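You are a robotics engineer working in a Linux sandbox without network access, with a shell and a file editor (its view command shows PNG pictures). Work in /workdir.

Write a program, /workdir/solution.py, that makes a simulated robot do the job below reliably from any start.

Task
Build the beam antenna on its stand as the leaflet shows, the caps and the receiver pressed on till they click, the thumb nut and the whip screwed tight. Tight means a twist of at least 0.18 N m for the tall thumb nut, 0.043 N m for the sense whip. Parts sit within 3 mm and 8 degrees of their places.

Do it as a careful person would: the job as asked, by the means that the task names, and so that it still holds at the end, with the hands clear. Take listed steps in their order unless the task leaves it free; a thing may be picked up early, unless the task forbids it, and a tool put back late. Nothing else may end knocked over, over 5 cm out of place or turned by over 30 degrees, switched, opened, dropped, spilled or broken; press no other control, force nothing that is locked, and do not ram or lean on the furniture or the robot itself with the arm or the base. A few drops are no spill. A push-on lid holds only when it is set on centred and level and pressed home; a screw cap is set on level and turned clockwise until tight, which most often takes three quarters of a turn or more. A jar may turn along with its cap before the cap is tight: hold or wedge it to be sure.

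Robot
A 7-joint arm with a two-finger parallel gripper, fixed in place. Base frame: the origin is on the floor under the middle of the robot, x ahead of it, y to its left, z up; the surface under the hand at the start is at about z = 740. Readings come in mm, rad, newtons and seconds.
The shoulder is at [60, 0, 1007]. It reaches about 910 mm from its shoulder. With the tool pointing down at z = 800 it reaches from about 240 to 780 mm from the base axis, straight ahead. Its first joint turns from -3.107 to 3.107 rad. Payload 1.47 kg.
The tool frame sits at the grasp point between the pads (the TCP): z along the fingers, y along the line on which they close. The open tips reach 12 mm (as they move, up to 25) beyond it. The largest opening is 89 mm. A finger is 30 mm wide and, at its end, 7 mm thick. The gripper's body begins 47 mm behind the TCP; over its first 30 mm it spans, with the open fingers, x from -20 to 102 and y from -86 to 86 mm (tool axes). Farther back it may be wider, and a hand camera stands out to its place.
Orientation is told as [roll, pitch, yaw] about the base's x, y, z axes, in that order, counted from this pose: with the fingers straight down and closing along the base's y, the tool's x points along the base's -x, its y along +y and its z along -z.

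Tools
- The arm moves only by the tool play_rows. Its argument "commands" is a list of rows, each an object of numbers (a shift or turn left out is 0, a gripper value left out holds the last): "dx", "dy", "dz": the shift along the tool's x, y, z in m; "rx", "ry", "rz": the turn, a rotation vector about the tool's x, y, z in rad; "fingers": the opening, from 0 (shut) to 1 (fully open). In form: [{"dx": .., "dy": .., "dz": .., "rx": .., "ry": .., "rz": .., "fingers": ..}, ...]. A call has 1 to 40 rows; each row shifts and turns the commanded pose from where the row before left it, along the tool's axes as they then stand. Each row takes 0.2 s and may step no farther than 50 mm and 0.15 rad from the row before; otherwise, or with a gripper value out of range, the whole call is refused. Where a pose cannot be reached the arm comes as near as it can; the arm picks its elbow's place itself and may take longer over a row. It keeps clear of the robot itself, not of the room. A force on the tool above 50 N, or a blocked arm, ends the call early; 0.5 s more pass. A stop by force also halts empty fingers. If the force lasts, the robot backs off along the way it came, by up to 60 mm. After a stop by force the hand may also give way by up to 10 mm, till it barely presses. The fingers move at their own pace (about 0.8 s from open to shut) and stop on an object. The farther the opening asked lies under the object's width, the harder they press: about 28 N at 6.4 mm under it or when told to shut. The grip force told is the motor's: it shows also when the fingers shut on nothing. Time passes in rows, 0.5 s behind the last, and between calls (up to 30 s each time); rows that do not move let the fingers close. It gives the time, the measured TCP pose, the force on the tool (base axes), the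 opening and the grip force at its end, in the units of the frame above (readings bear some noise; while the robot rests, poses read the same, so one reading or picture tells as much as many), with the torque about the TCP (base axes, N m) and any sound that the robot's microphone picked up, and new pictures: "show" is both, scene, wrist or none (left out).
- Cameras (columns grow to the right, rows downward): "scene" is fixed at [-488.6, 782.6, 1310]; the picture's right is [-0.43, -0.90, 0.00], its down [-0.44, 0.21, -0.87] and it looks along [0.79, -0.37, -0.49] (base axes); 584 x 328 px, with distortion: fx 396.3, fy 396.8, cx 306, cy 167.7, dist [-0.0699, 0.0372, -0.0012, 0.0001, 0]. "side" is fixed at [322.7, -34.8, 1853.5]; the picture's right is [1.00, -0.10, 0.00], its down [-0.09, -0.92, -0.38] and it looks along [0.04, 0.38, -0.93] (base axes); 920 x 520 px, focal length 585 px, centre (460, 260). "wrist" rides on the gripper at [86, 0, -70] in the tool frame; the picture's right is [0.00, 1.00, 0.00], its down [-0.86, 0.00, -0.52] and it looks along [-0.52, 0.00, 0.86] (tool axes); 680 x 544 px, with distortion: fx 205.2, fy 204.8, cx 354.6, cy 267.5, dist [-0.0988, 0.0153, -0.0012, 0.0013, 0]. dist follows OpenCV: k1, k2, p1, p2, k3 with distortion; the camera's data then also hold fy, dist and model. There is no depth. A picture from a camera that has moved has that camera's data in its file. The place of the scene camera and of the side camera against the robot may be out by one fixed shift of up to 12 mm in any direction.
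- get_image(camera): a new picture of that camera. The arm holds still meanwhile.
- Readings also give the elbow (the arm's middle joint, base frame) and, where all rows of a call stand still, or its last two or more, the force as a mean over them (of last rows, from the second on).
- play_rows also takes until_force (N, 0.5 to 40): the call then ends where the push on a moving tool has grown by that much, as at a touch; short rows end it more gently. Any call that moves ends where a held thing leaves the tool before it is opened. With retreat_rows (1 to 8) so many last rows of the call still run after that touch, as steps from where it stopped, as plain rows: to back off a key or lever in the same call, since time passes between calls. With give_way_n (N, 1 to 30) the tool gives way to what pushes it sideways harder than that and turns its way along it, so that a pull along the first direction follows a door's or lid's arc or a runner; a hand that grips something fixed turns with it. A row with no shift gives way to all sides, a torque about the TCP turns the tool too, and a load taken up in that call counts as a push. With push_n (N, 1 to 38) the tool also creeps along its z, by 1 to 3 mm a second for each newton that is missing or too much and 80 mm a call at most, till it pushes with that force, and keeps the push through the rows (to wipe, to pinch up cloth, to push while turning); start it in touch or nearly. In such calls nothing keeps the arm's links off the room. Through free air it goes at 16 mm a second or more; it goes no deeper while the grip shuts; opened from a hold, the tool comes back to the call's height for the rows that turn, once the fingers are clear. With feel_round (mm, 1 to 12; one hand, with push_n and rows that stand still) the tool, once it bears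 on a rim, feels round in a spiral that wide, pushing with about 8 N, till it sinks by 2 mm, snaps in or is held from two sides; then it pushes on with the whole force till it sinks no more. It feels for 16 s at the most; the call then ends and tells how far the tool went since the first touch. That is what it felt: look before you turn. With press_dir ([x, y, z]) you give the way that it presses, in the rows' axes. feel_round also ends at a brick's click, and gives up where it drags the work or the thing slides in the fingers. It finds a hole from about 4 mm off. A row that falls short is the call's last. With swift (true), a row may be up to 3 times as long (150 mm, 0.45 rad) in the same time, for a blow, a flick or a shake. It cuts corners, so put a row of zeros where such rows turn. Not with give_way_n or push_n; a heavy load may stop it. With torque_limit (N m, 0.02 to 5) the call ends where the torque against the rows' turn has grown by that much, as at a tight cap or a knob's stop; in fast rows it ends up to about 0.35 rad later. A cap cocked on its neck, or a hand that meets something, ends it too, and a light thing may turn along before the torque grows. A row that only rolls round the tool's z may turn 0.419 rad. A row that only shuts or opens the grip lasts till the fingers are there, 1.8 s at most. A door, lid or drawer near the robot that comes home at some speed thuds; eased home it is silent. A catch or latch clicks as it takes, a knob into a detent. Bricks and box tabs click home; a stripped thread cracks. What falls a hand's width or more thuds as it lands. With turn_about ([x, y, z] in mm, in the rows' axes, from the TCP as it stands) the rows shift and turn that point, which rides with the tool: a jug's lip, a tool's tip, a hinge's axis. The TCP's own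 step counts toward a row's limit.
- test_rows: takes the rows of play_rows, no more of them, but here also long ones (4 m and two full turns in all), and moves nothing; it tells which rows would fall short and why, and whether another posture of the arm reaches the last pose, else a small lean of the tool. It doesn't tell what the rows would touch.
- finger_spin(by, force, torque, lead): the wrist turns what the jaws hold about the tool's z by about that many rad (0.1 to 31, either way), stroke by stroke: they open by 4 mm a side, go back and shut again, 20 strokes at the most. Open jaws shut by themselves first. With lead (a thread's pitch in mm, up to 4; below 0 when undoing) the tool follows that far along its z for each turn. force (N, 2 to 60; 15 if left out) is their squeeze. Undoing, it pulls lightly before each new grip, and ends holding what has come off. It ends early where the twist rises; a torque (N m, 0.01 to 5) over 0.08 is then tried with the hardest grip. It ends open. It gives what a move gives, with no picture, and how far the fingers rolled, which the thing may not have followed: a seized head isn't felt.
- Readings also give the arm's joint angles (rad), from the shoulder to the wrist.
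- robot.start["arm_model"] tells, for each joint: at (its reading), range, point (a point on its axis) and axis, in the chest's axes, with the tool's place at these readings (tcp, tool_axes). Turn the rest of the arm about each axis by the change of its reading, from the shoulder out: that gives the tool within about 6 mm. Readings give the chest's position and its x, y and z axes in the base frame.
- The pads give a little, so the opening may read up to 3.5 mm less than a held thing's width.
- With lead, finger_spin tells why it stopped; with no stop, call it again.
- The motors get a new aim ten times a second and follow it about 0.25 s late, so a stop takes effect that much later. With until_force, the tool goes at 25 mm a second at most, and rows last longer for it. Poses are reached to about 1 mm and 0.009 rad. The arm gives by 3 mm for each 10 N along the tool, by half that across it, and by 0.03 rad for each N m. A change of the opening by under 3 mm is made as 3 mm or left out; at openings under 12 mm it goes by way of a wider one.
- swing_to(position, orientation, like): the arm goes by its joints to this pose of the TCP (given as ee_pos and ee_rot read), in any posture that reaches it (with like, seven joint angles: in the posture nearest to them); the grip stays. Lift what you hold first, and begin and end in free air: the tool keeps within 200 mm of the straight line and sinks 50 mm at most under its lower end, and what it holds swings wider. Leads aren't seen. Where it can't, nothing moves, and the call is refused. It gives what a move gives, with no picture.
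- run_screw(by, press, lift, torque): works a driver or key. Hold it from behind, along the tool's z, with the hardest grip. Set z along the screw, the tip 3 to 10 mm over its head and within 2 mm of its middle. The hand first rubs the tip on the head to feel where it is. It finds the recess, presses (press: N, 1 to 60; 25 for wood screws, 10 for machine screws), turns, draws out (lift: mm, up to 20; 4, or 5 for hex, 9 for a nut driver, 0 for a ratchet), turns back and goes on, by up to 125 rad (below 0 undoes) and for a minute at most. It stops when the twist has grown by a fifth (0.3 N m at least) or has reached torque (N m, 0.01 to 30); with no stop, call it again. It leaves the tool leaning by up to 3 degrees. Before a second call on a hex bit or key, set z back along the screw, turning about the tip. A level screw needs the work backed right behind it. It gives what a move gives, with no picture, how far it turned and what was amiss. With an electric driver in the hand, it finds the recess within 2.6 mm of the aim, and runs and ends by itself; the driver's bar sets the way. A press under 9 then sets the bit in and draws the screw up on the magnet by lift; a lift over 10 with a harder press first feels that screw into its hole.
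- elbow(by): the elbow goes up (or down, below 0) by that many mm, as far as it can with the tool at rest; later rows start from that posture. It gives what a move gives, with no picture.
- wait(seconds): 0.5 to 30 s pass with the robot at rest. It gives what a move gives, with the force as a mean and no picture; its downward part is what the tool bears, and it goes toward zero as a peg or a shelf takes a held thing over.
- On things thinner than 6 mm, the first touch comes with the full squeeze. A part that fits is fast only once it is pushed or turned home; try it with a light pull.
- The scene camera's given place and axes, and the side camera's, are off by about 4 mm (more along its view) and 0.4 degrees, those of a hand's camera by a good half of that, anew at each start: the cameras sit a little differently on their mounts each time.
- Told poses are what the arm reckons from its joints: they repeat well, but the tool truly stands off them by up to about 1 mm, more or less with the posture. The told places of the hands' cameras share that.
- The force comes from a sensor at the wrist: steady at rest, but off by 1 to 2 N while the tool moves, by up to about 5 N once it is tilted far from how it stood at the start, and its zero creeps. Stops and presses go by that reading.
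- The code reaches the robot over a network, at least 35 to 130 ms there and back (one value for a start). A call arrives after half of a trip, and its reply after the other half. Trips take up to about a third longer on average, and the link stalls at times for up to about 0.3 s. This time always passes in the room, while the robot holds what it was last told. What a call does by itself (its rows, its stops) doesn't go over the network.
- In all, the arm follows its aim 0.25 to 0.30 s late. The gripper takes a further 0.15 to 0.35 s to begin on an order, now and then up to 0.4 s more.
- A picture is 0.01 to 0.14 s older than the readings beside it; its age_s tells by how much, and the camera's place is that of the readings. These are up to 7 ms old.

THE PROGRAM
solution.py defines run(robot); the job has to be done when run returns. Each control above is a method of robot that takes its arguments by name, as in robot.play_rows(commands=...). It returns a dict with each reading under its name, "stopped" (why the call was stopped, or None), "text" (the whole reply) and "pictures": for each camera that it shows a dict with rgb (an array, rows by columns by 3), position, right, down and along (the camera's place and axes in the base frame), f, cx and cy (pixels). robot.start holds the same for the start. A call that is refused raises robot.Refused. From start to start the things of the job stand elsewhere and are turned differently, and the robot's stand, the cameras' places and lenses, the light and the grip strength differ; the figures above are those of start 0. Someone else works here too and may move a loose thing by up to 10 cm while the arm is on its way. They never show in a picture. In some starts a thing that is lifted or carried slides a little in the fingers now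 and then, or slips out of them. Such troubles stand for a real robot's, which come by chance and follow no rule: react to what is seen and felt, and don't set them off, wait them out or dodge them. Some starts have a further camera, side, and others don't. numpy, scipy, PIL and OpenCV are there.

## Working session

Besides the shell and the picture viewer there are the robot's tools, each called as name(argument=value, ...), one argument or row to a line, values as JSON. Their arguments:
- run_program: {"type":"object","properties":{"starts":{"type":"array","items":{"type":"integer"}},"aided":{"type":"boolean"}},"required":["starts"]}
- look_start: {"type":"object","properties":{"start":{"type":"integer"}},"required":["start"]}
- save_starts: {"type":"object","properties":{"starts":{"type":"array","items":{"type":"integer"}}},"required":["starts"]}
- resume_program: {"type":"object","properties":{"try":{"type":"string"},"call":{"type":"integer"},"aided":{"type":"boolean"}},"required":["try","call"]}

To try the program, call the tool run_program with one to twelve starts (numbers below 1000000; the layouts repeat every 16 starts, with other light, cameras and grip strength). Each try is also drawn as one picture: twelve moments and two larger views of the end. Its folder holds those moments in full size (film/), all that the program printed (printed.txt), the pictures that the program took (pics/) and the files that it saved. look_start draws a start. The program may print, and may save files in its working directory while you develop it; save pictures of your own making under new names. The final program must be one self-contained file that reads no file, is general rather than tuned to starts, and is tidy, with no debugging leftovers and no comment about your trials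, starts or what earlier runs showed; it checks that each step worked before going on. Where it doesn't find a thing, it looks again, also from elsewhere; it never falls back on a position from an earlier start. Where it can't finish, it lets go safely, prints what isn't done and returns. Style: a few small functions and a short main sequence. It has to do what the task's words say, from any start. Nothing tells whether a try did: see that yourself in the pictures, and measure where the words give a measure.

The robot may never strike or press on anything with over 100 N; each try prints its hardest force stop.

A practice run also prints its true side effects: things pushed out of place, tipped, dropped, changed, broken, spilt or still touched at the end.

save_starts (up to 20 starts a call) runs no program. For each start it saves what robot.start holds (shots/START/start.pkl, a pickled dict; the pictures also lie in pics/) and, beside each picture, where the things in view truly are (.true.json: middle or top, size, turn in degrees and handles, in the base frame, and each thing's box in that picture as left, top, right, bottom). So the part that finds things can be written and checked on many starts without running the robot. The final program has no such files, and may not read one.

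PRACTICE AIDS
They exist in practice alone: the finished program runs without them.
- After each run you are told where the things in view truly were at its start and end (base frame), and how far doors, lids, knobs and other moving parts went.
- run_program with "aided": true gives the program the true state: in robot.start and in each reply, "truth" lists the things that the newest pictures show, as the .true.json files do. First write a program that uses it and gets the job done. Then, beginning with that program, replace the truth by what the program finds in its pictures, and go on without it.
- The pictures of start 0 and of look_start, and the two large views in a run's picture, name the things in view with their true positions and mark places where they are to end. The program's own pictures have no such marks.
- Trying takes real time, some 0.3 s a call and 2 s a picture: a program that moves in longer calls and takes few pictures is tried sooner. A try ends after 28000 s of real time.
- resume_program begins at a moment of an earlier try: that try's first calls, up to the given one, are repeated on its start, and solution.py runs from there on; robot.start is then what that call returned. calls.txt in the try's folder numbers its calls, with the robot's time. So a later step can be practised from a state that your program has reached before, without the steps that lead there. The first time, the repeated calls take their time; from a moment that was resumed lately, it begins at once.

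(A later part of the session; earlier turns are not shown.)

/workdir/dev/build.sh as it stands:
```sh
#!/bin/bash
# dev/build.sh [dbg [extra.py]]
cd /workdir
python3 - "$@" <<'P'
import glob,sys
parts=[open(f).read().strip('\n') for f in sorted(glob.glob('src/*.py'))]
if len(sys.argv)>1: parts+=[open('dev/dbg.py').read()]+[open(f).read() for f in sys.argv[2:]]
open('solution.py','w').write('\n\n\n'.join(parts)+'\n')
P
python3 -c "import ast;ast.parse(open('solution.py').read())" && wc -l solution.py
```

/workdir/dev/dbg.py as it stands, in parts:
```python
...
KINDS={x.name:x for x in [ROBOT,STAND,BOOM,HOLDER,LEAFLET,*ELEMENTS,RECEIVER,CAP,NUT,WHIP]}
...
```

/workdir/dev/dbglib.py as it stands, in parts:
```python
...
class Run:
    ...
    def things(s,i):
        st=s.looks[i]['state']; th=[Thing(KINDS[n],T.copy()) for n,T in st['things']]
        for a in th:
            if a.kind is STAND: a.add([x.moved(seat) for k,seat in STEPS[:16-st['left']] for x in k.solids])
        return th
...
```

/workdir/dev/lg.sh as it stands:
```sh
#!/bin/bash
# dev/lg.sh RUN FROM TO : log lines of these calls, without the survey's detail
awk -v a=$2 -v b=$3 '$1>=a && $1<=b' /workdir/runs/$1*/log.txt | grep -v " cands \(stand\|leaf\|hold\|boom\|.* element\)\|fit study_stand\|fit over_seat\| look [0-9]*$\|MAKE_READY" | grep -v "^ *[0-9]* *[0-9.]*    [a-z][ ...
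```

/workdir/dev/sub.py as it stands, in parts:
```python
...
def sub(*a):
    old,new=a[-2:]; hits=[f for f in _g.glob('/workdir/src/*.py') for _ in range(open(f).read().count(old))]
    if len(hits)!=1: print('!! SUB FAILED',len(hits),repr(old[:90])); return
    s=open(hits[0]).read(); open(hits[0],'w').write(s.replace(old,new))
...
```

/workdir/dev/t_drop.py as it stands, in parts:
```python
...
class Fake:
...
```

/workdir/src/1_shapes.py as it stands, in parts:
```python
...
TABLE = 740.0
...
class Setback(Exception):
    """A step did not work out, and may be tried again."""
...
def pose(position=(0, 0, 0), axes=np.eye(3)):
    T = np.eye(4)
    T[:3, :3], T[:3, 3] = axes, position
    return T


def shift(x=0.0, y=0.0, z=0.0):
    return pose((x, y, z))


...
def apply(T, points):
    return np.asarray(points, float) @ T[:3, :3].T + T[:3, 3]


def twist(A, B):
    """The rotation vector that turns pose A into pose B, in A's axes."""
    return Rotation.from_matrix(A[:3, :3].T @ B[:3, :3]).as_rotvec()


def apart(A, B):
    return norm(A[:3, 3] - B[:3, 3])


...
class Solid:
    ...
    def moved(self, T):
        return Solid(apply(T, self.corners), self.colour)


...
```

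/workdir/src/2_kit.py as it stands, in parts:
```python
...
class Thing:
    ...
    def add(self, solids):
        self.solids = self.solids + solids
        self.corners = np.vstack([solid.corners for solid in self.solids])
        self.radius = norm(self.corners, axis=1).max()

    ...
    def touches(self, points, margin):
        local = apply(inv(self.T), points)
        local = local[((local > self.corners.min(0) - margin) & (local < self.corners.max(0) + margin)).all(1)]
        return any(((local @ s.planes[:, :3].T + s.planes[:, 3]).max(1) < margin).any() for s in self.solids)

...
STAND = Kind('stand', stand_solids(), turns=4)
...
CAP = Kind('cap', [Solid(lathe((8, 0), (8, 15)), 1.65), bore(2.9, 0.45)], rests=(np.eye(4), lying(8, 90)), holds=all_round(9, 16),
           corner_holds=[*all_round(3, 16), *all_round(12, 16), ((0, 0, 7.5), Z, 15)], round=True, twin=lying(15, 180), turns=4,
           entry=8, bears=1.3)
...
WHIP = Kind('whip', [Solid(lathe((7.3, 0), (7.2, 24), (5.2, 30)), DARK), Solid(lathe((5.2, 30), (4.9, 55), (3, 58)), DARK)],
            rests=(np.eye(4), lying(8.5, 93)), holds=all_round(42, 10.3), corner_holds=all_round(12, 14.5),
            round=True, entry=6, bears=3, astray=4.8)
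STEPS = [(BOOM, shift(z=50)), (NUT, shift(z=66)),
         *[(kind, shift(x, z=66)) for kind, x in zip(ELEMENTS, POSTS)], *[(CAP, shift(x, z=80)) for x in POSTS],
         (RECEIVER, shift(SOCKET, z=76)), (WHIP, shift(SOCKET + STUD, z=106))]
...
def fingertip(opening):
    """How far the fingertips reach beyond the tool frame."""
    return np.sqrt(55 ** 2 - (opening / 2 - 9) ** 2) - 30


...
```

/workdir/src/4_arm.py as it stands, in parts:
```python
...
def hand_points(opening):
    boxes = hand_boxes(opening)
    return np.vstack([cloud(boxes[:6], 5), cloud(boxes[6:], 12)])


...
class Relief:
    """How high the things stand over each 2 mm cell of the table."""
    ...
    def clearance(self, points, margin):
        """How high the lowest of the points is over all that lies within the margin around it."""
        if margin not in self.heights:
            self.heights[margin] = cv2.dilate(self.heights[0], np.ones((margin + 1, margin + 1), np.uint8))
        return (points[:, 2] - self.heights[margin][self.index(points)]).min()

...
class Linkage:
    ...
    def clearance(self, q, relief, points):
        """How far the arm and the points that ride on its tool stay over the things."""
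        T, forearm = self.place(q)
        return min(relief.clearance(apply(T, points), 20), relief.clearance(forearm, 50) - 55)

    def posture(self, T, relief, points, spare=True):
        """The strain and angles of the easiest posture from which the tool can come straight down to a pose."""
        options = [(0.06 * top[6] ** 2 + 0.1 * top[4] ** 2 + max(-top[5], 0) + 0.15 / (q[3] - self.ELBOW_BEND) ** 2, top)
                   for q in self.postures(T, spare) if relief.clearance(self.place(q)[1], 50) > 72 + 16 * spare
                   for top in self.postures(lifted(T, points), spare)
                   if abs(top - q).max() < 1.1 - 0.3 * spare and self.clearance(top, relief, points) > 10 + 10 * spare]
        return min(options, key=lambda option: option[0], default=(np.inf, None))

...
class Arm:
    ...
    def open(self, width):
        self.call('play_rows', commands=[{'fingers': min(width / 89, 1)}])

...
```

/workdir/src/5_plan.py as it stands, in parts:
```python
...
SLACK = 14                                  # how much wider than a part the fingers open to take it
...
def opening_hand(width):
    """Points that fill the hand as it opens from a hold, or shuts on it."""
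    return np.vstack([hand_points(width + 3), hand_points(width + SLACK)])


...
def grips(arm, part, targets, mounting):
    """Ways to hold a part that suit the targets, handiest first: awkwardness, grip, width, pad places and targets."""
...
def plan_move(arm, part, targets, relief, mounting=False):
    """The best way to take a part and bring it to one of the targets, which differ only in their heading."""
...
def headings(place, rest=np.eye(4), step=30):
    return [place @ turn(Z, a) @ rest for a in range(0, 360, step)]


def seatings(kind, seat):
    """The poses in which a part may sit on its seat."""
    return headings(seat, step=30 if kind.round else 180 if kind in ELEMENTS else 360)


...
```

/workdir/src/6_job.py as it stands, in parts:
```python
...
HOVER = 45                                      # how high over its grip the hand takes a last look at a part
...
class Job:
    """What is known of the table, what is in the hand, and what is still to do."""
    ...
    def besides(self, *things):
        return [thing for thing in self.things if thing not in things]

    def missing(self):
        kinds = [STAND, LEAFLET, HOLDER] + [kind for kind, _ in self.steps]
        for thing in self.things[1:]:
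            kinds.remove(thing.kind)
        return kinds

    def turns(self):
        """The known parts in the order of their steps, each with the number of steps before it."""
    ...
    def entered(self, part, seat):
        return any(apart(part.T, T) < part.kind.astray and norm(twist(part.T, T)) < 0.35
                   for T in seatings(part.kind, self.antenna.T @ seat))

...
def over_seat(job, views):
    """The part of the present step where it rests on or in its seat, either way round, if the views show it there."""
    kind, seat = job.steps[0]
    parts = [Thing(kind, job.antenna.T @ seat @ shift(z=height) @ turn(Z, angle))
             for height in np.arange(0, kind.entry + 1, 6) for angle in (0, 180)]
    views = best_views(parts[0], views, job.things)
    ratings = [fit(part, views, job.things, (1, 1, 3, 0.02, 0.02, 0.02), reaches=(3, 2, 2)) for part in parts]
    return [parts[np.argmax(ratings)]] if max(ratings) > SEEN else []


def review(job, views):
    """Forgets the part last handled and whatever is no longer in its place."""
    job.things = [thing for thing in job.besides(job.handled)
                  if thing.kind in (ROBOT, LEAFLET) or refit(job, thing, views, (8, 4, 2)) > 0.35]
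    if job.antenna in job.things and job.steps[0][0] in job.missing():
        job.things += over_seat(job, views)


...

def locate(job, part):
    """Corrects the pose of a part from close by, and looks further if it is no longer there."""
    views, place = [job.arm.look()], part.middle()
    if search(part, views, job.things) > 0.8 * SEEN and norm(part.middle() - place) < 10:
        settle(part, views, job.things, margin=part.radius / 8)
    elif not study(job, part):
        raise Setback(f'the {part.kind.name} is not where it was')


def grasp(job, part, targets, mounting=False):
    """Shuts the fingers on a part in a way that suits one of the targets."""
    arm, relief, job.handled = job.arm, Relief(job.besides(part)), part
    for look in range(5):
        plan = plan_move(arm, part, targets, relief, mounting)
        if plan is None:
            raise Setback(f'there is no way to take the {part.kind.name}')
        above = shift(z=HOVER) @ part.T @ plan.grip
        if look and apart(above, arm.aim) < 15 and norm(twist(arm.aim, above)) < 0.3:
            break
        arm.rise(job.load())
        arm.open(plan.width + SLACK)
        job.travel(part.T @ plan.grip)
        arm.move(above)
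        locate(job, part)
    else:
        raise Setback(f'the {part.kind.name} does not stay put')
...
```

```bash
cd /workdir; cat > dev/t_noway.py <<'E'
# dev/t_noway.py RUN_startS CALL kindword : why has the planner no grasp for the part after the look at CALL
exec(open('/workdir/dev/t_drop.py').read().split('word,where,N')[0])
def at(n,call):
    R=Run(n); i=max(i for i,l in enumerate(R.looks) if l['call']<=call); L=R.looks[i]; st=L['state']
    job=Job(Fake(dict(R.d['start'],ee_pos=L['reply']['ee_pos'],ee_rot=L['reply']['ee_rot'])))
    job.things=R.things(i); job.steps=list(STEPS[16-st['left']:]); job.table=st['surface']; job.antenna=[t for t in job.things if t.kind is STAND][0]
    return R,L,job
E
cat > /tmp/q.py <<'E'
exec(open('/workdir/dev/t_noway.py').read())
R,L,job=at('041_start42',170)
part=[t for t in job.things if t.kind is WHIP][0]; print(part.T, L['fits'])
T0=part.T; T1=L['fits'][-1][2]
rel=Relief(job.besides(part))
for T in (T0,T1):
    part.T=T
    tg=headings(shift(426,238,TABLE))
    g=grips(job.arm,part,tg,False); print(len(g),[(round(c,2),w,len(p),round(p[0][0],2),round(p[0][2],2)) for c,gr,w,p,e in g])
    for c,gr,w,p,e in g: print(np.degrees(np.arccos(-(part.T@gr)[2,2])), np.degrees(np.arccos(-(e[0]@gr)[2,2])))
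    print(plan_move(job.arm,part,tg,rel) is not None)
R,L,job=at('041_start25',674)
part=min([t for t in job.things if t.kind is CAP],key=lambda t:norm(t.T[:2,3]-[406,566])); T0=part.T; T1=L['fits'][-1][2]
rel=Relief(job.besides(part))
for T in (T0,T1):
    part.T=T
    for rest in CAP.rests:
        tg=headings(shift(406,566,TABLE),rest)
        g=grips(job.arm,part,tg,False); print(len(g))
        print(plan_move(job.arm,part,tg,rel) is not None)
st=R.d['end']
job.things=[Thing(KINDS[k],T.copy()) for k,T in st['things']]; a=job.antenna=[t for t in job.things if t.kind is STAND][0]; a.add([s.moved(seat) for k,seat in STEPS[:16-st['left']] for s in k.solids])
part=[t for t in job.things if t.kind is CAP and t.T[2,3]>800][0]; rel=Relief(job.besides(part)); tg=seatings(CAP,a.T@job.steps[0][1]); print(part.T)
g=grips(job.arm,part,tg,True); print(len(g))
for c,gr,w,p,e in g[:6]:
    print(c,w,[(round(x[0],2),x[1].round(1)) for x in p[:4]], job.arm.linkage.posture(part.T@gr@shift(z=5-fingertip(w)),rel,hand_points(w+SLACK))[0])
    for cost,slide,gap in p[:4]:
        hand=apply(part.T@gr@pose(slide),opening_hand(w)); print('   ',rel.clearance(hand,2),part.touches(hand,0.8),rel.clearance(apply(e[0]@gr@pose(slide),hand_points(w+8)),0))
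print([(t.kind.name,t.T[:3,3].round()) for t in job.things])
E
python3 /tmp/q.py
```

```text
[[  1.     0.     0.   426.  ]
 [  0.    -0.05  -1.   238.  ]
 [  0.     1.    -0.05 748.5 ]
 [  0.     0.     0.     1.  ]] [('whip', array([[  1.  ,   0.  ,   0.  , 426.  ],
       [  0.  ,  -0.05,  -1.  , 238.  ],
       [  0.  ,   1.  ,  -0.05, 748.5 ],
       [  0.  ,   0.  ,   0.  ,   1.  ]]), array([[  1.  ,  -0.  ,  -0.01, 425.71],
       [ -0.01,  -0.05,  -1.  , 238.03],
       [ -0.  ,   1.  ,  -0.05, 748.6 ],
       [  0.  ,   0.  ,   0.  ,   1.  ]]), np.float64(0.6693797794327672))]
7 [(np.float64(2.24), 10.3, 1, np.float64(2.56), np.float64(0.0)), (np.float64(2.4), 10.3, 1, np.float64(2.48), np.float64(0.0)), (np.float64(2.77), 10.3, 1, np.float64(2.6), np.float64(0.0)), (np.float64(2.8), 10.3, 1, np.float64(2.61), np.float64(0.0)), (np.float64(2.94), 10.3, 1, np.float64(2.59), np.float64(0.0)), (np.float64(3.2), 10.3, 1, np.float64(2.53), np.float64(0.0)), (np.float64(3.57), 10.3, 2, np.float64(2.21), np.float64(0.0))]
37.5 55.5
29.999999999999993 63.0
45.00000000000001 48.0
52.50000000000001 40.500000000000014
59.999999999999986 33.00000000000001
67.5 25.500000000000043
75.0 18.00000000000003
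True
7 [(np.float64(2.25), 10.3, 1, np.float64(2.54), np.float64(0.0)), (np.float64(2.41), 10.3, 1, np.float64(2.46), np.float64(0.0)), (np.float64(2.77), 10.3, 1, np.float64(2.58), np.float64(0.0)), (np.float64(2.8), 10.3, 1, np.float64(2.59), np.float64(0.0)), (np.float64(2.94), 10.3, 1, np.float64(2.57), np.float64(0.0)), (np.float64(3.2), 10.3, 1, np.float64(2.51), np.float64(0.0)), (np.float64(3.57), 10.3, 2, np.float64(2.19), np.float64(0.0))]
37.50000021195259 55.558664415723094
30.000000281695435 63.058664415723094
45.000000162636944 48.0586644157231
52.50000012479572 40.5586644157231
60.00000009389848 33.05866441572313
67.50000006736643 25.558664415723143
75.00000004357844 18.058664415723143
False
0
False
120
True
0
False
120
False
[[  0.7    0.72   0.   375.67]
 [ -0.72   0.7    0.   433.48]
 [  0.    -0.     1.   820.38]
 [  0.     0.     0.     1.  ]]
24
0.1326308477853581 16 [(np.float64(0.0), array([  0.,   0., -17.])), (np.float64(0.06), array([  0. ,   0. , -18.5])), (np.float64(0.16), array([  4.,   0., -17.])), (np.float64(0.16), array([ -4.,   0., -17.]))] 0.1815846769722025
    -13.912560966163028 False 1.274285707805916
    -12.412563312365933 False 2.7742843183500554
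    -14.116098035465143 False 1.2718815116637643
    -13.912560966163028 False 1.2738840790165114
0.13558165212648582 16 [(np.float64(0.0), array([  0.,   0., -17.])), (np.float64(0.06), array([  0. ,   0. , -18.5])), (np.float64(0.16), array([  4.,   0., -17.])), (np.float64(0.16), array([ -4.,   0., -17.]))] 0.22958771614779294
    -13.921375595566815 False 1.2726146984535944
    -12.421378035182897 False 2.77261264312574
    -13.912891708848065 False 1.2732828281016282
    -13.921375595566815 False 1.2736210083809283
0.14860106589586014 16 [(np.float64(0.0), array([  0.,   0., -17.])), (np.float64(0.06), array([  0. ,   0. , -18.5])), (np.float64(0.16), array([  4.,   0., -17.])), (np.float64(0.16), array([ -4.,   0., -17.]))] 0.14173794646019777
    -14.085626521016366 False 1.2742840352551639
    -12.585628473049724 False 2.7742829704734504
    -14.085626521016366 False 1.2695942396018154
    -13.911086721733454 False 1.274134712905493
0.15639330355769016 16 [(np.float64(0.0), array([  0.,   0., -17.])), (np.float64(0.06), array([  0. ,   0. , -18.5])), (np.float64(0.16), array([  4.,   0., -17.])), (np.float64(0.16), array([ -4.,   0., -17.]))] 0.2857780976922118
    -13.929024280796625 False 1.2683883261813662
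    -12.429026488039426 False 2.7683852904979176
    -13.929024280796625 False 1.2693189893452654
    -13.929024280796625 False 1.2733635251422584
0.17847049255118827 16 [(np.float64(0.0), array([  0.,   0., -17.])), (np.float64(0.06), array([  0. ,   0. , -18.5])), (np.float64(0.16), array([  4.,   0., -17.])), (np.float64(0.16), array([ -4.,   0., -17.]))] 0.11004824454650479
    -13.879882509556182 False 1.2742838286503684
    -12.379883872281198 False 2.7742828039746428
    -13.879882509556182 False 1.2675927791441381
    -13.879882509556182 False 1.2743554239336845
0.1892612552104614 16 [(np.float64(0.0), array([  0.,   0., -17.])), (np.float64(0.06), array([  0. ,   0. , -18.5])), (np.float64(0.16), array([  4.,   0., -17.])), (np.float64(0.16), array([ -4.,   0., -17.]))] 0.35016909373316596
    -13.93556369781436 False 1.264515301253141
    -12.435565409161995 False 2.76451108396941
    -13.93556369781436 False 1.2656866392437678
    -13.93556369781436 False 1.2731289373000436
[('robot', array([ 60.,   0., 740.])), ('leaflet', array([622., 450., 741.])), ('holder', array([253., 600., 739.])), ('whip', array([ 57., 464., 740.])), ('cap', array([114., 415., 739.])), ('cap', array([ 61., 542., 740.])), ('cap', array([ 46., 621., 739.])), ('receiver', array([-21., 557., 756.])), ('stand', array([483., 328., 740.])), ('cap', array([376., 433., 820.])), ('cap', array([333., 411., 748.])), ('cap', array([376., 434., 820.]))]
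```

```bash
cd /workdir; dev/lg.sh 041_start34 600 800 200 | grep -v "fit refit" | grep -v "\. swing\|n1 look" | cut -c1-150 | awk 'NR<32 || NR>108' | head -120
```

```text
600 . play_ n1 [522.9 -235.4 858.4] y-0.1 t0.9 F [-0.5  0.5  0. ] o 22.0 27.9
601 . play_ n13 F4 [522.9 -235.6 833.9] y-0.1 t0.8 F [-1.2  0.2  0.3] o 22.0 28.5 stopped in row 13: the force on the tool changed by as much as was a
601 RELEASE
602 . play_ n1 o30 [522.9 -235.5 833.9] y-0.1 t0.8 F [-1.   0.2  0.1] o 29.7 0.0
603 . play_ n2 [522.9 -234.9 878.4] y-0.1 t0.8 F [-0.6  0.6 -0.5] o 29.7 0.2
603 INSPECT purple element[522.8 -235.8 805.9] y-89.9 t0.1
604 fit inspect stand 0.63 [522.9 -60.1 739.7] y-90.0 t0.1 moved [ 0.49 -0.2  -0.05] turned 0.1 
604 fit inspect purple element 0.74 [523.1 -235.6 805.8] y-90.0 t0.2 moved [0.11 0.41 0.04] turned 0.3 TRUTH err [ 0.04 -0.65 -0.21] yaw -90.0 tilt 0
604 MOUNT_NEXT cap
604 GRASP cap[424.1 166.9 739.7] y46.9 t0.0
605 . play_ n1 [522.5 -235.3 899.4] y-0.1 t0.8 F [-0.8 -0.1  0.2] o 29.7 0.1
606 . play_ n1 o30 [522.8 -235.3 899.7] y-0.1 t0.8 F [-0.9  0.3  0.5] o 29.7 0.0
608 . play_ n3 [423.5 166.5 813.5] y46.9 t0.1 F [-1.   0.4  0.3] o 29.7 0.1
608 LOCATE cap[424.1 166.9 739.7] y46.9 t0.0
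609 search cap 0.48 [425.4 167.6 739.7] y31.2 t0.0 moved [1.36 0.67 0.  ] TRUTH err [ 2.45 -0.42 -0.82] yaw 26.0
610 . play_ n1 [425.5 167.9 813.9] y46.4 t0.1 F [-1.   0.   0.1] o 29.7 0.0
611 . play_ n9 F4 [424.7 167.6 767.8] y46.4 t0.1 F [-0.8  0.   0.1] o 29.7 0.1
612 . play_ n1 o0 [424.7 167.6 767.8] y46.4 t0.2 F [-0.8 -0.1  0. ] o 15.2 28.2
612 plan width 16 grip [-0.5 -0.1 28.1] y15.0 t0.0 target [523.0 89.9 819.6] y-15.0 t0.1
612 INSERT
612 CARRY
613 . play_ n5 [425.1 167.7 902.6] y46.4 t0.1 F [-0.5  0.3  0. ] o 15.2 28.0
615 . play_ n2 [522.8 90.2 868.0] y0.2 t0.2 F [-1.2  0.4  0. ] o 15.2 28.1
616 fit carry cap 0.01 [522.6 89.8 838.5] y-14.8 t0.2 moved [-0.06 -0.03 -0.44] turned 0.0 TRUTH err [ 0.64 -0.21 -1.06] yaw 3.0 tilt 90
616 fit insert stand 0.65 [522.9 -60.2 739.6] y-90.0 t0.0 moved [ 0.07 -0.14 -0.03] turned 0.1 
617 . play_ n1 [522.2 89.7 858.0] y0.2 t0.2 F [-0.8  0.5 -0.1] o 15.2 27.6
618 . play_ n6 F4 [522.8 89.4 855.4] y0.2 t0.2 F [-1.   0.2  0.9] o 15.2 27.4 stopped in row 4: the force on the tool changed by as much as was aske
619 . play_ n4 F4 [522.9 89.5 855.4] y0.2 t0.2 F [-0.8  0.5  1.3] o 15.2 27.7 stopped in row 3: the force on the tool changed by as much as was aske
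620 . play_ n1 [522.4 89.4 857.4] y0.2 t0.2 F [-0.7  0.4  0. ] o 15.2 27.9
621 . play_ n1 [521.8 90.4 857.5] y0.2 t0.2 F [-0.6  0.4  0.3] o 15.2 28.1
622 . play_ n6 F4 [522.3 90.4 855.0] y0.2 t0.2 F [-1.1  0.2  1.3] o 15.2 27.8 stopped in row 4: the force on the tool changed by as much as was aske
699 . play_ n34 F3 [425.2 167.3 767.8] y46.2 t0.1 F [-0.6  0.2  0.6] o 14.7 28.0 stopped in row 34: the force on the tool changed by as much as was as
699 RELEASE
700 . play_ n1 o24 [425.2 167.2 767.8] y46.2 t0.1 F [-0.7  0.2  0.5] o 24.4 0.1
701 . play_ n2 [425.3 167.5 812.6] y46.2 t0.3 F [-0.7  0.2  0.2] o 24.4 0.1
702 . play_ n3 [424.6 167.5 899.6] y46.2 t0.4 F [-0.8  0.3  0.2] o 24.4 0.0
702 SURVEY
702 LOOK_ROUND
703 . play_ n1 o89 [425.4 168.0 899.7] y46.2 t0.1 F [-0.8  0.2  0.2] o 88.9 0.0
714 LOOK_CLOSELY
721 REVIEW
721 cands cap 0.61:[426.3 167.3 739.9] y-49.3 t0.0 0.50:[420.2 171.6 748.0] y47.0 t90.0 0.25:[249.1 -429.5 740.0] y-100.1 t0.0
721 STUDY cap[426.3 167.3 739.9] y-49.3 t0.0
721 LOOK_CLOSELY
728 cands cap 0.62:[425.3 167.2 739.8] y-55.6 t0.0 0.51:[430.8 161.9 747.9] y-131.0 t90.0
728 propped cap
728 search cap 0.65 [425.3 167.1 739.4] y-155.6 t0.0 moved [-1.01 -0.16 -0.47] TRUTH err [ 0.26 -0.88 -1.11] yaw 46.0
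728 search cap 0.65 [425.3 167.2 739.6] y-47.5 t0.0 moved [ 0.03  0.04 -0.16] TRUTH err [ 0.33 -0.76 -0.91] yaw 46.0
728 search cap 0.78 [430.6 161.8 747.7] y-133.4 t90.0 moved [-0.19 -0.14 -0.11] TRUTH err [ 0.21 -1.12 -0.26] yaw 46.0
728 LAY_OUT
728 RESTAGE cap[430.6 161.8 747.7] y-133.4 t90.0
728 GRASP cap[430.6 161.8 747.7] y-133.4 t90.0
729 . play_ n1 o30 [407.4 159.9 889.9] y-58.4 t0.2 F [-0.9  0.6  0.4] o 29.9 0.0
730 . play_ n1 [408.0 160.1 899.7] y-58.4 t0.1 F [-0.8  0.3  0.2] o 29.9 0.0
733 . play_ n3 [420.7 170.4 816.1] y136.4 t29.9 F [-0.4  0.6  0.4] o 29.9 0.0
733 LOCATE cap[430.6 161.8 747.7] y-133.4 t90.0
734 search cap 0.65 [430.5 161.8 747.8] y-131.9 t90.0 moved [-0.07  0.04  0.02] TRUTH err [ 0.01 -1.21 -0.24] yaw 46.0
735 . play_ n3 [420.3 170.4 904.2] y136.5 t29.8 F [-0.5  0.3  1. ] o 29.9 0.1
736 . play_ n1 o30 [420.6 170.4 904.0] y136.4 t29.8 F [-0.5  0.3  0.7] o 29.9 0.1
739 . play_ n3 [414.3 177.1 813.9] y-42.2 t60.2 F [-1.4  0.8  0.5] o 29.9 0.2
739 LOCATE cap[430.5 161.8 747.8] y-131.9 t90.0
740 search cap 0.75 [431.6 161.2 747.8] y-133.9 t90.0 moved [ 1.07 -0.64 -0.  ] TRUTH err [ 1.25 -1.66 -0.24] yaw 46.0
741 . play_ n3 [413.7 176.3 900.7] y-42.0 t60.0 F [-0.6  0.5  0.8] o 29.9 0.0
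742 . play_ n1 o30 [413.7 176.8 900.5] y-42.1 t60.1 F [-0.9  0.5  0.3] o 29.9 0.0
745 . play_ n3 [422.4 170.3 815.8] y136.2 t30.2 F [-0.5  0.6  0.9] o 29.9 0.1
745 LOCATE cap[431.6 161.2 747.8] y-133.9 t90.0
746 search cap 0.63 [430.5 161.9 747.8] y-133.9 t90.1 moved [-1.1   0.76  0.04] TRUTH err [ 0.15 -0.91 -0.21] yaw 46.0
747 . play_ n1 [421.7 170.8 816.0] y136.2 t30.1 F [-1.1  0.2  0.6] o 29.9 0.2
748 . play_ n9 F4 [421.4 170.8 771.1] y136.2 t30.1 F [-0.7  0.6  0.7] o 29.9 0.0
749 . play_ n1 o0 [421.4 170.9 771.1] y136.2 t30.1 F [-0.6  0.5  0.5] o 15.6 27.6
749 plan width 16 grip [0.0 23.3 12.7] y-90.0 t60.1 target [432.0 164.0 740.0] y60.0 t0.0
749 CARRY
750 . play_ n5 [420.7 171.3 906.4] y136.2 t30.1 F [-0.4  0.3  0.7] o 15.6 27.9
753 . play_ n5 [412.3 175.7 778.1] y-29.5 t60.3 F [-0.8  0.1  0. ] o 15.6 28.0
754 fit carry cap 0.32 [432.0 163.5 765.8] y60.3 t0.2 moved [ 0.   -0.21 -0.04] turned 0.1 TRUTH err [-0.04 -0.47  0.21] yaw 170.0 tilt 0
755 . play_ n8 F3 [411.3 175.9 765.5] y-29.5 t60.2 F [-0.9  0.3  0.8] o 15.6 27.5 stopped in row 8: the force on the tool changed by as much as was as
755 RELEASE
756 . play_ n1 o30 [411.3 176.0 765.5] y-30.0 t60.2 F [-0.9  0.2  0.3] o 29.7 0.0
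757 . play_ n2 [411.4 175.9 810.2] y-30.1 t60.1 F [-0.9  0.8  0.8] o 29.7 0.1
757 MOUNT_NEXT cap
757 GRASP cap[432.0 164.0 740.0] y60.0 t0.0
758 . play_ n4 [411.1 175.7 900.4] y-30.2 t60.1 F [-1.   0.1  0.5] o 29.7 0.1
759 . play_ n1 o30 [411.2 175.9 900.2] y-30.2 t60.1 F [-1.1  0.3  0.4] o 29.7 0.0
762 . play_ n3 [432.4 163.8 812.2] y45.0 t0.2 F [-0.8  0.6  0.6] o 29.7 0.1
762 LOCATE cap[432.0 164.0 740.0] y60.0 t0.0
763 search cap 0.02 [451.9 168.0 740.0] y65.1 t0.0 moved [19.94  4.01 -0.  ]
763 STUDY cap[451.9 168.0 740.0] y65.1 t0.0
763 LOOK_CLOSELY
764 . play_ n3 [431.3 163.7 899.4] y45.0 t0.0 F [-1.2  0.1  0.5] o 29.7 0.0
770 cands cap 0.65:[435.3 148.5 739.8] y-26.8 t0.0 0.49:[431.4 154.8 747.9] y27.7 t90.0
770 propped cap
770 search cap 0.68 [435.3 148.5 739.7] y-69.6 t0.0 moved [-0.03  0.03 -0.16] TRUTH err [ 0.27  0.49 -0.89] yaw -153.0
770 search cap 0.75 [431.4 154.8 747.8] y28.0 t90.0 moved [-0.04 -0.02 -0.11] TRUTH err [-0.12  0.22 -0.25] yaw -153.0
770 SETBACK there is no way to take the cap
770 LET_GO
770 SURVEY
770 LOOK_ROUND
771 . play_ n1 o89 [432.6 161.1 899.6] y-59.6 t0.1 F [-1.   0.2  0.3] o 88.9 0.0
782 LOOK_CLOSELY
788 REVIEW
788 cands cap 0.61:[436.7 148.6 739.9] y65.1 t0.0 0.48:[431.9 154.4 748.0] y25.6 t90.0
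788 STUDY cap[436.7 148.6 739.9] y65.1 t0.0
788 LOOK_CLOSELY
795 cands cap 0.56:[435.0 148.4 739.9] y-151.5 t0.0 0.50:[431.5 154.8 748.0] y27.0 t90.0
795 propped cap
795 search cap 0.66 [435.1 148.4 739.8] y76.5 t0.0 moved [-1.57 -0.18 -0.1 ] TRUTH err [ 0.1   0.39 -0.7 ] yaw -153.0
795 search cap 0.67 [435.0 148.4 739.8] y-149.3 t0.0 moved [ 0.04  0.01 -0.08] TRUTH err [ 0.    0.38 -0.74] yaw -153.0
795 search cap 0.77 [431.4 154.8 748.0] y27.6 t90.0 moved [-0.08 -0.02 -0.01] TRUTH err [-0.11  0.2  -0.01] yaw -153.0
795 LAY_OUT
795 RESTAGE cap[431.4 154.8 748.0] y27.6 t90.0
795 GRASP cap[431.4 154.8 748.0] y27.6 t90.0
796 . play_ n1 o30 [417.7 142.4 889.9] y-61.1 t0.1 F [-1.   0.2  0.4] o 30.4 0.0
797 . play_ n1 [417.6 142.1 899.8] y-61.1 t0.0 F [-1.2  0.5  0.4] o 30.4 0.0
799 . play_ n3 [434.5 150.0 814.6] y-62.5 t7.7 F [-0.2  0.8  0.2] o 30.4 0.0
799 LOCATE cap[431.4 154.8 748.0] y27.6 t90.0
800 search cap 0.70 [432.3 154.4 748.0] y25.0 t90.0 moved [ 0.82 -0.37  0.  ] TRUTH err [ 0.41 -0.32 -0.01] yaw -153.0
```

```bash
cd /workdir; cp -r src bak/src_ctx9_start; python3 - <<'E'
exec(open('/workdir/dev/sub.py').read())
sub("""    arm, relief, job.handled = job.arm, Relief(job.besides(part)), part
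    for look in range(5):
        plan = plan_move(arm, part, targets, relief, mounting)
        if plan is None:
            raise Setback(f'there is no way to take the {part.kind.name}')
        above = shift(z=HOVER) @ part.T @ plan.grip
""","""    arm, relief, job.handled, plan = job.arm, Relief(job.besides(part)), part, None
    for look in range(5):
        plan = plan or plan_move(arm, part, targets, relief, mounting)
        if plan is None:
            raise Setback(f'there is no way to take the {part.kind.name}')
        above, before = shift(z=HOVER) @ part.T @ plan.grip, part.T
""")
sub("""        locate(job, part)
    else:
""","""        locate(job, part)
        if apart(before, part.T) > 2.5 or norm(twist(before, part.T)) > 0.1:
            plan = None
    else:
""")
sub("""    if job.antenna in job.things and job.steps[0][0] in job.missing():
        job.things += over_seat(job, views)
""","""    kind, seat = job.steps[0]
    if job.antenna in job.things and kind in job.missing() and not any(job.entered(part, seat) for part in job.turns()):
        job.things += over_seat(job, views)
""")
E
cat dev/sub.py; grep -n "def entered" -A4 src/6_job.py
```

```text
import glob as _g
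def sub(*a):
    old,new=a[-2:]; hits=[f for f in _g.glob('/workdir/src/*.py') for _ in range(open(f).read().count(old))]
    if len(hits)!=1: print('!! SUB FAILED',len(hits),repr(old[:90])); return
    s=open(hits[0]).read(); open(hits[0],'w').write(s.replace(old,new))
def swap(start,end,new):
    "replace the text from start up to (not including) end"
    hits=[f for f in _g.glob('/workdir/src/*.py') for _ in range(open(f).read().count(start))]
    if len(hits)!=1: print('!! SWAP FAILED',len(hits),start); return
    s=open(hits[0]).read(); a=s.index(start); b=s.index(end,a+1) if end else len(s); open(hits[0],'w').write(s[:a]+new+s[b:])
35:    def entered(self, part, seat):
36-        return any(apart(part.T, T) < part.kind.astray and norm(twist(part.T, T)) < 0.35
37-                   for T in seatings(part.kind, self.antenna.T @ seat))
38-
39-    def built(self, T, more=0):
```

```bash
cd /workdir; dev/build.sh dbg
```

```text
1538 solution.py
```

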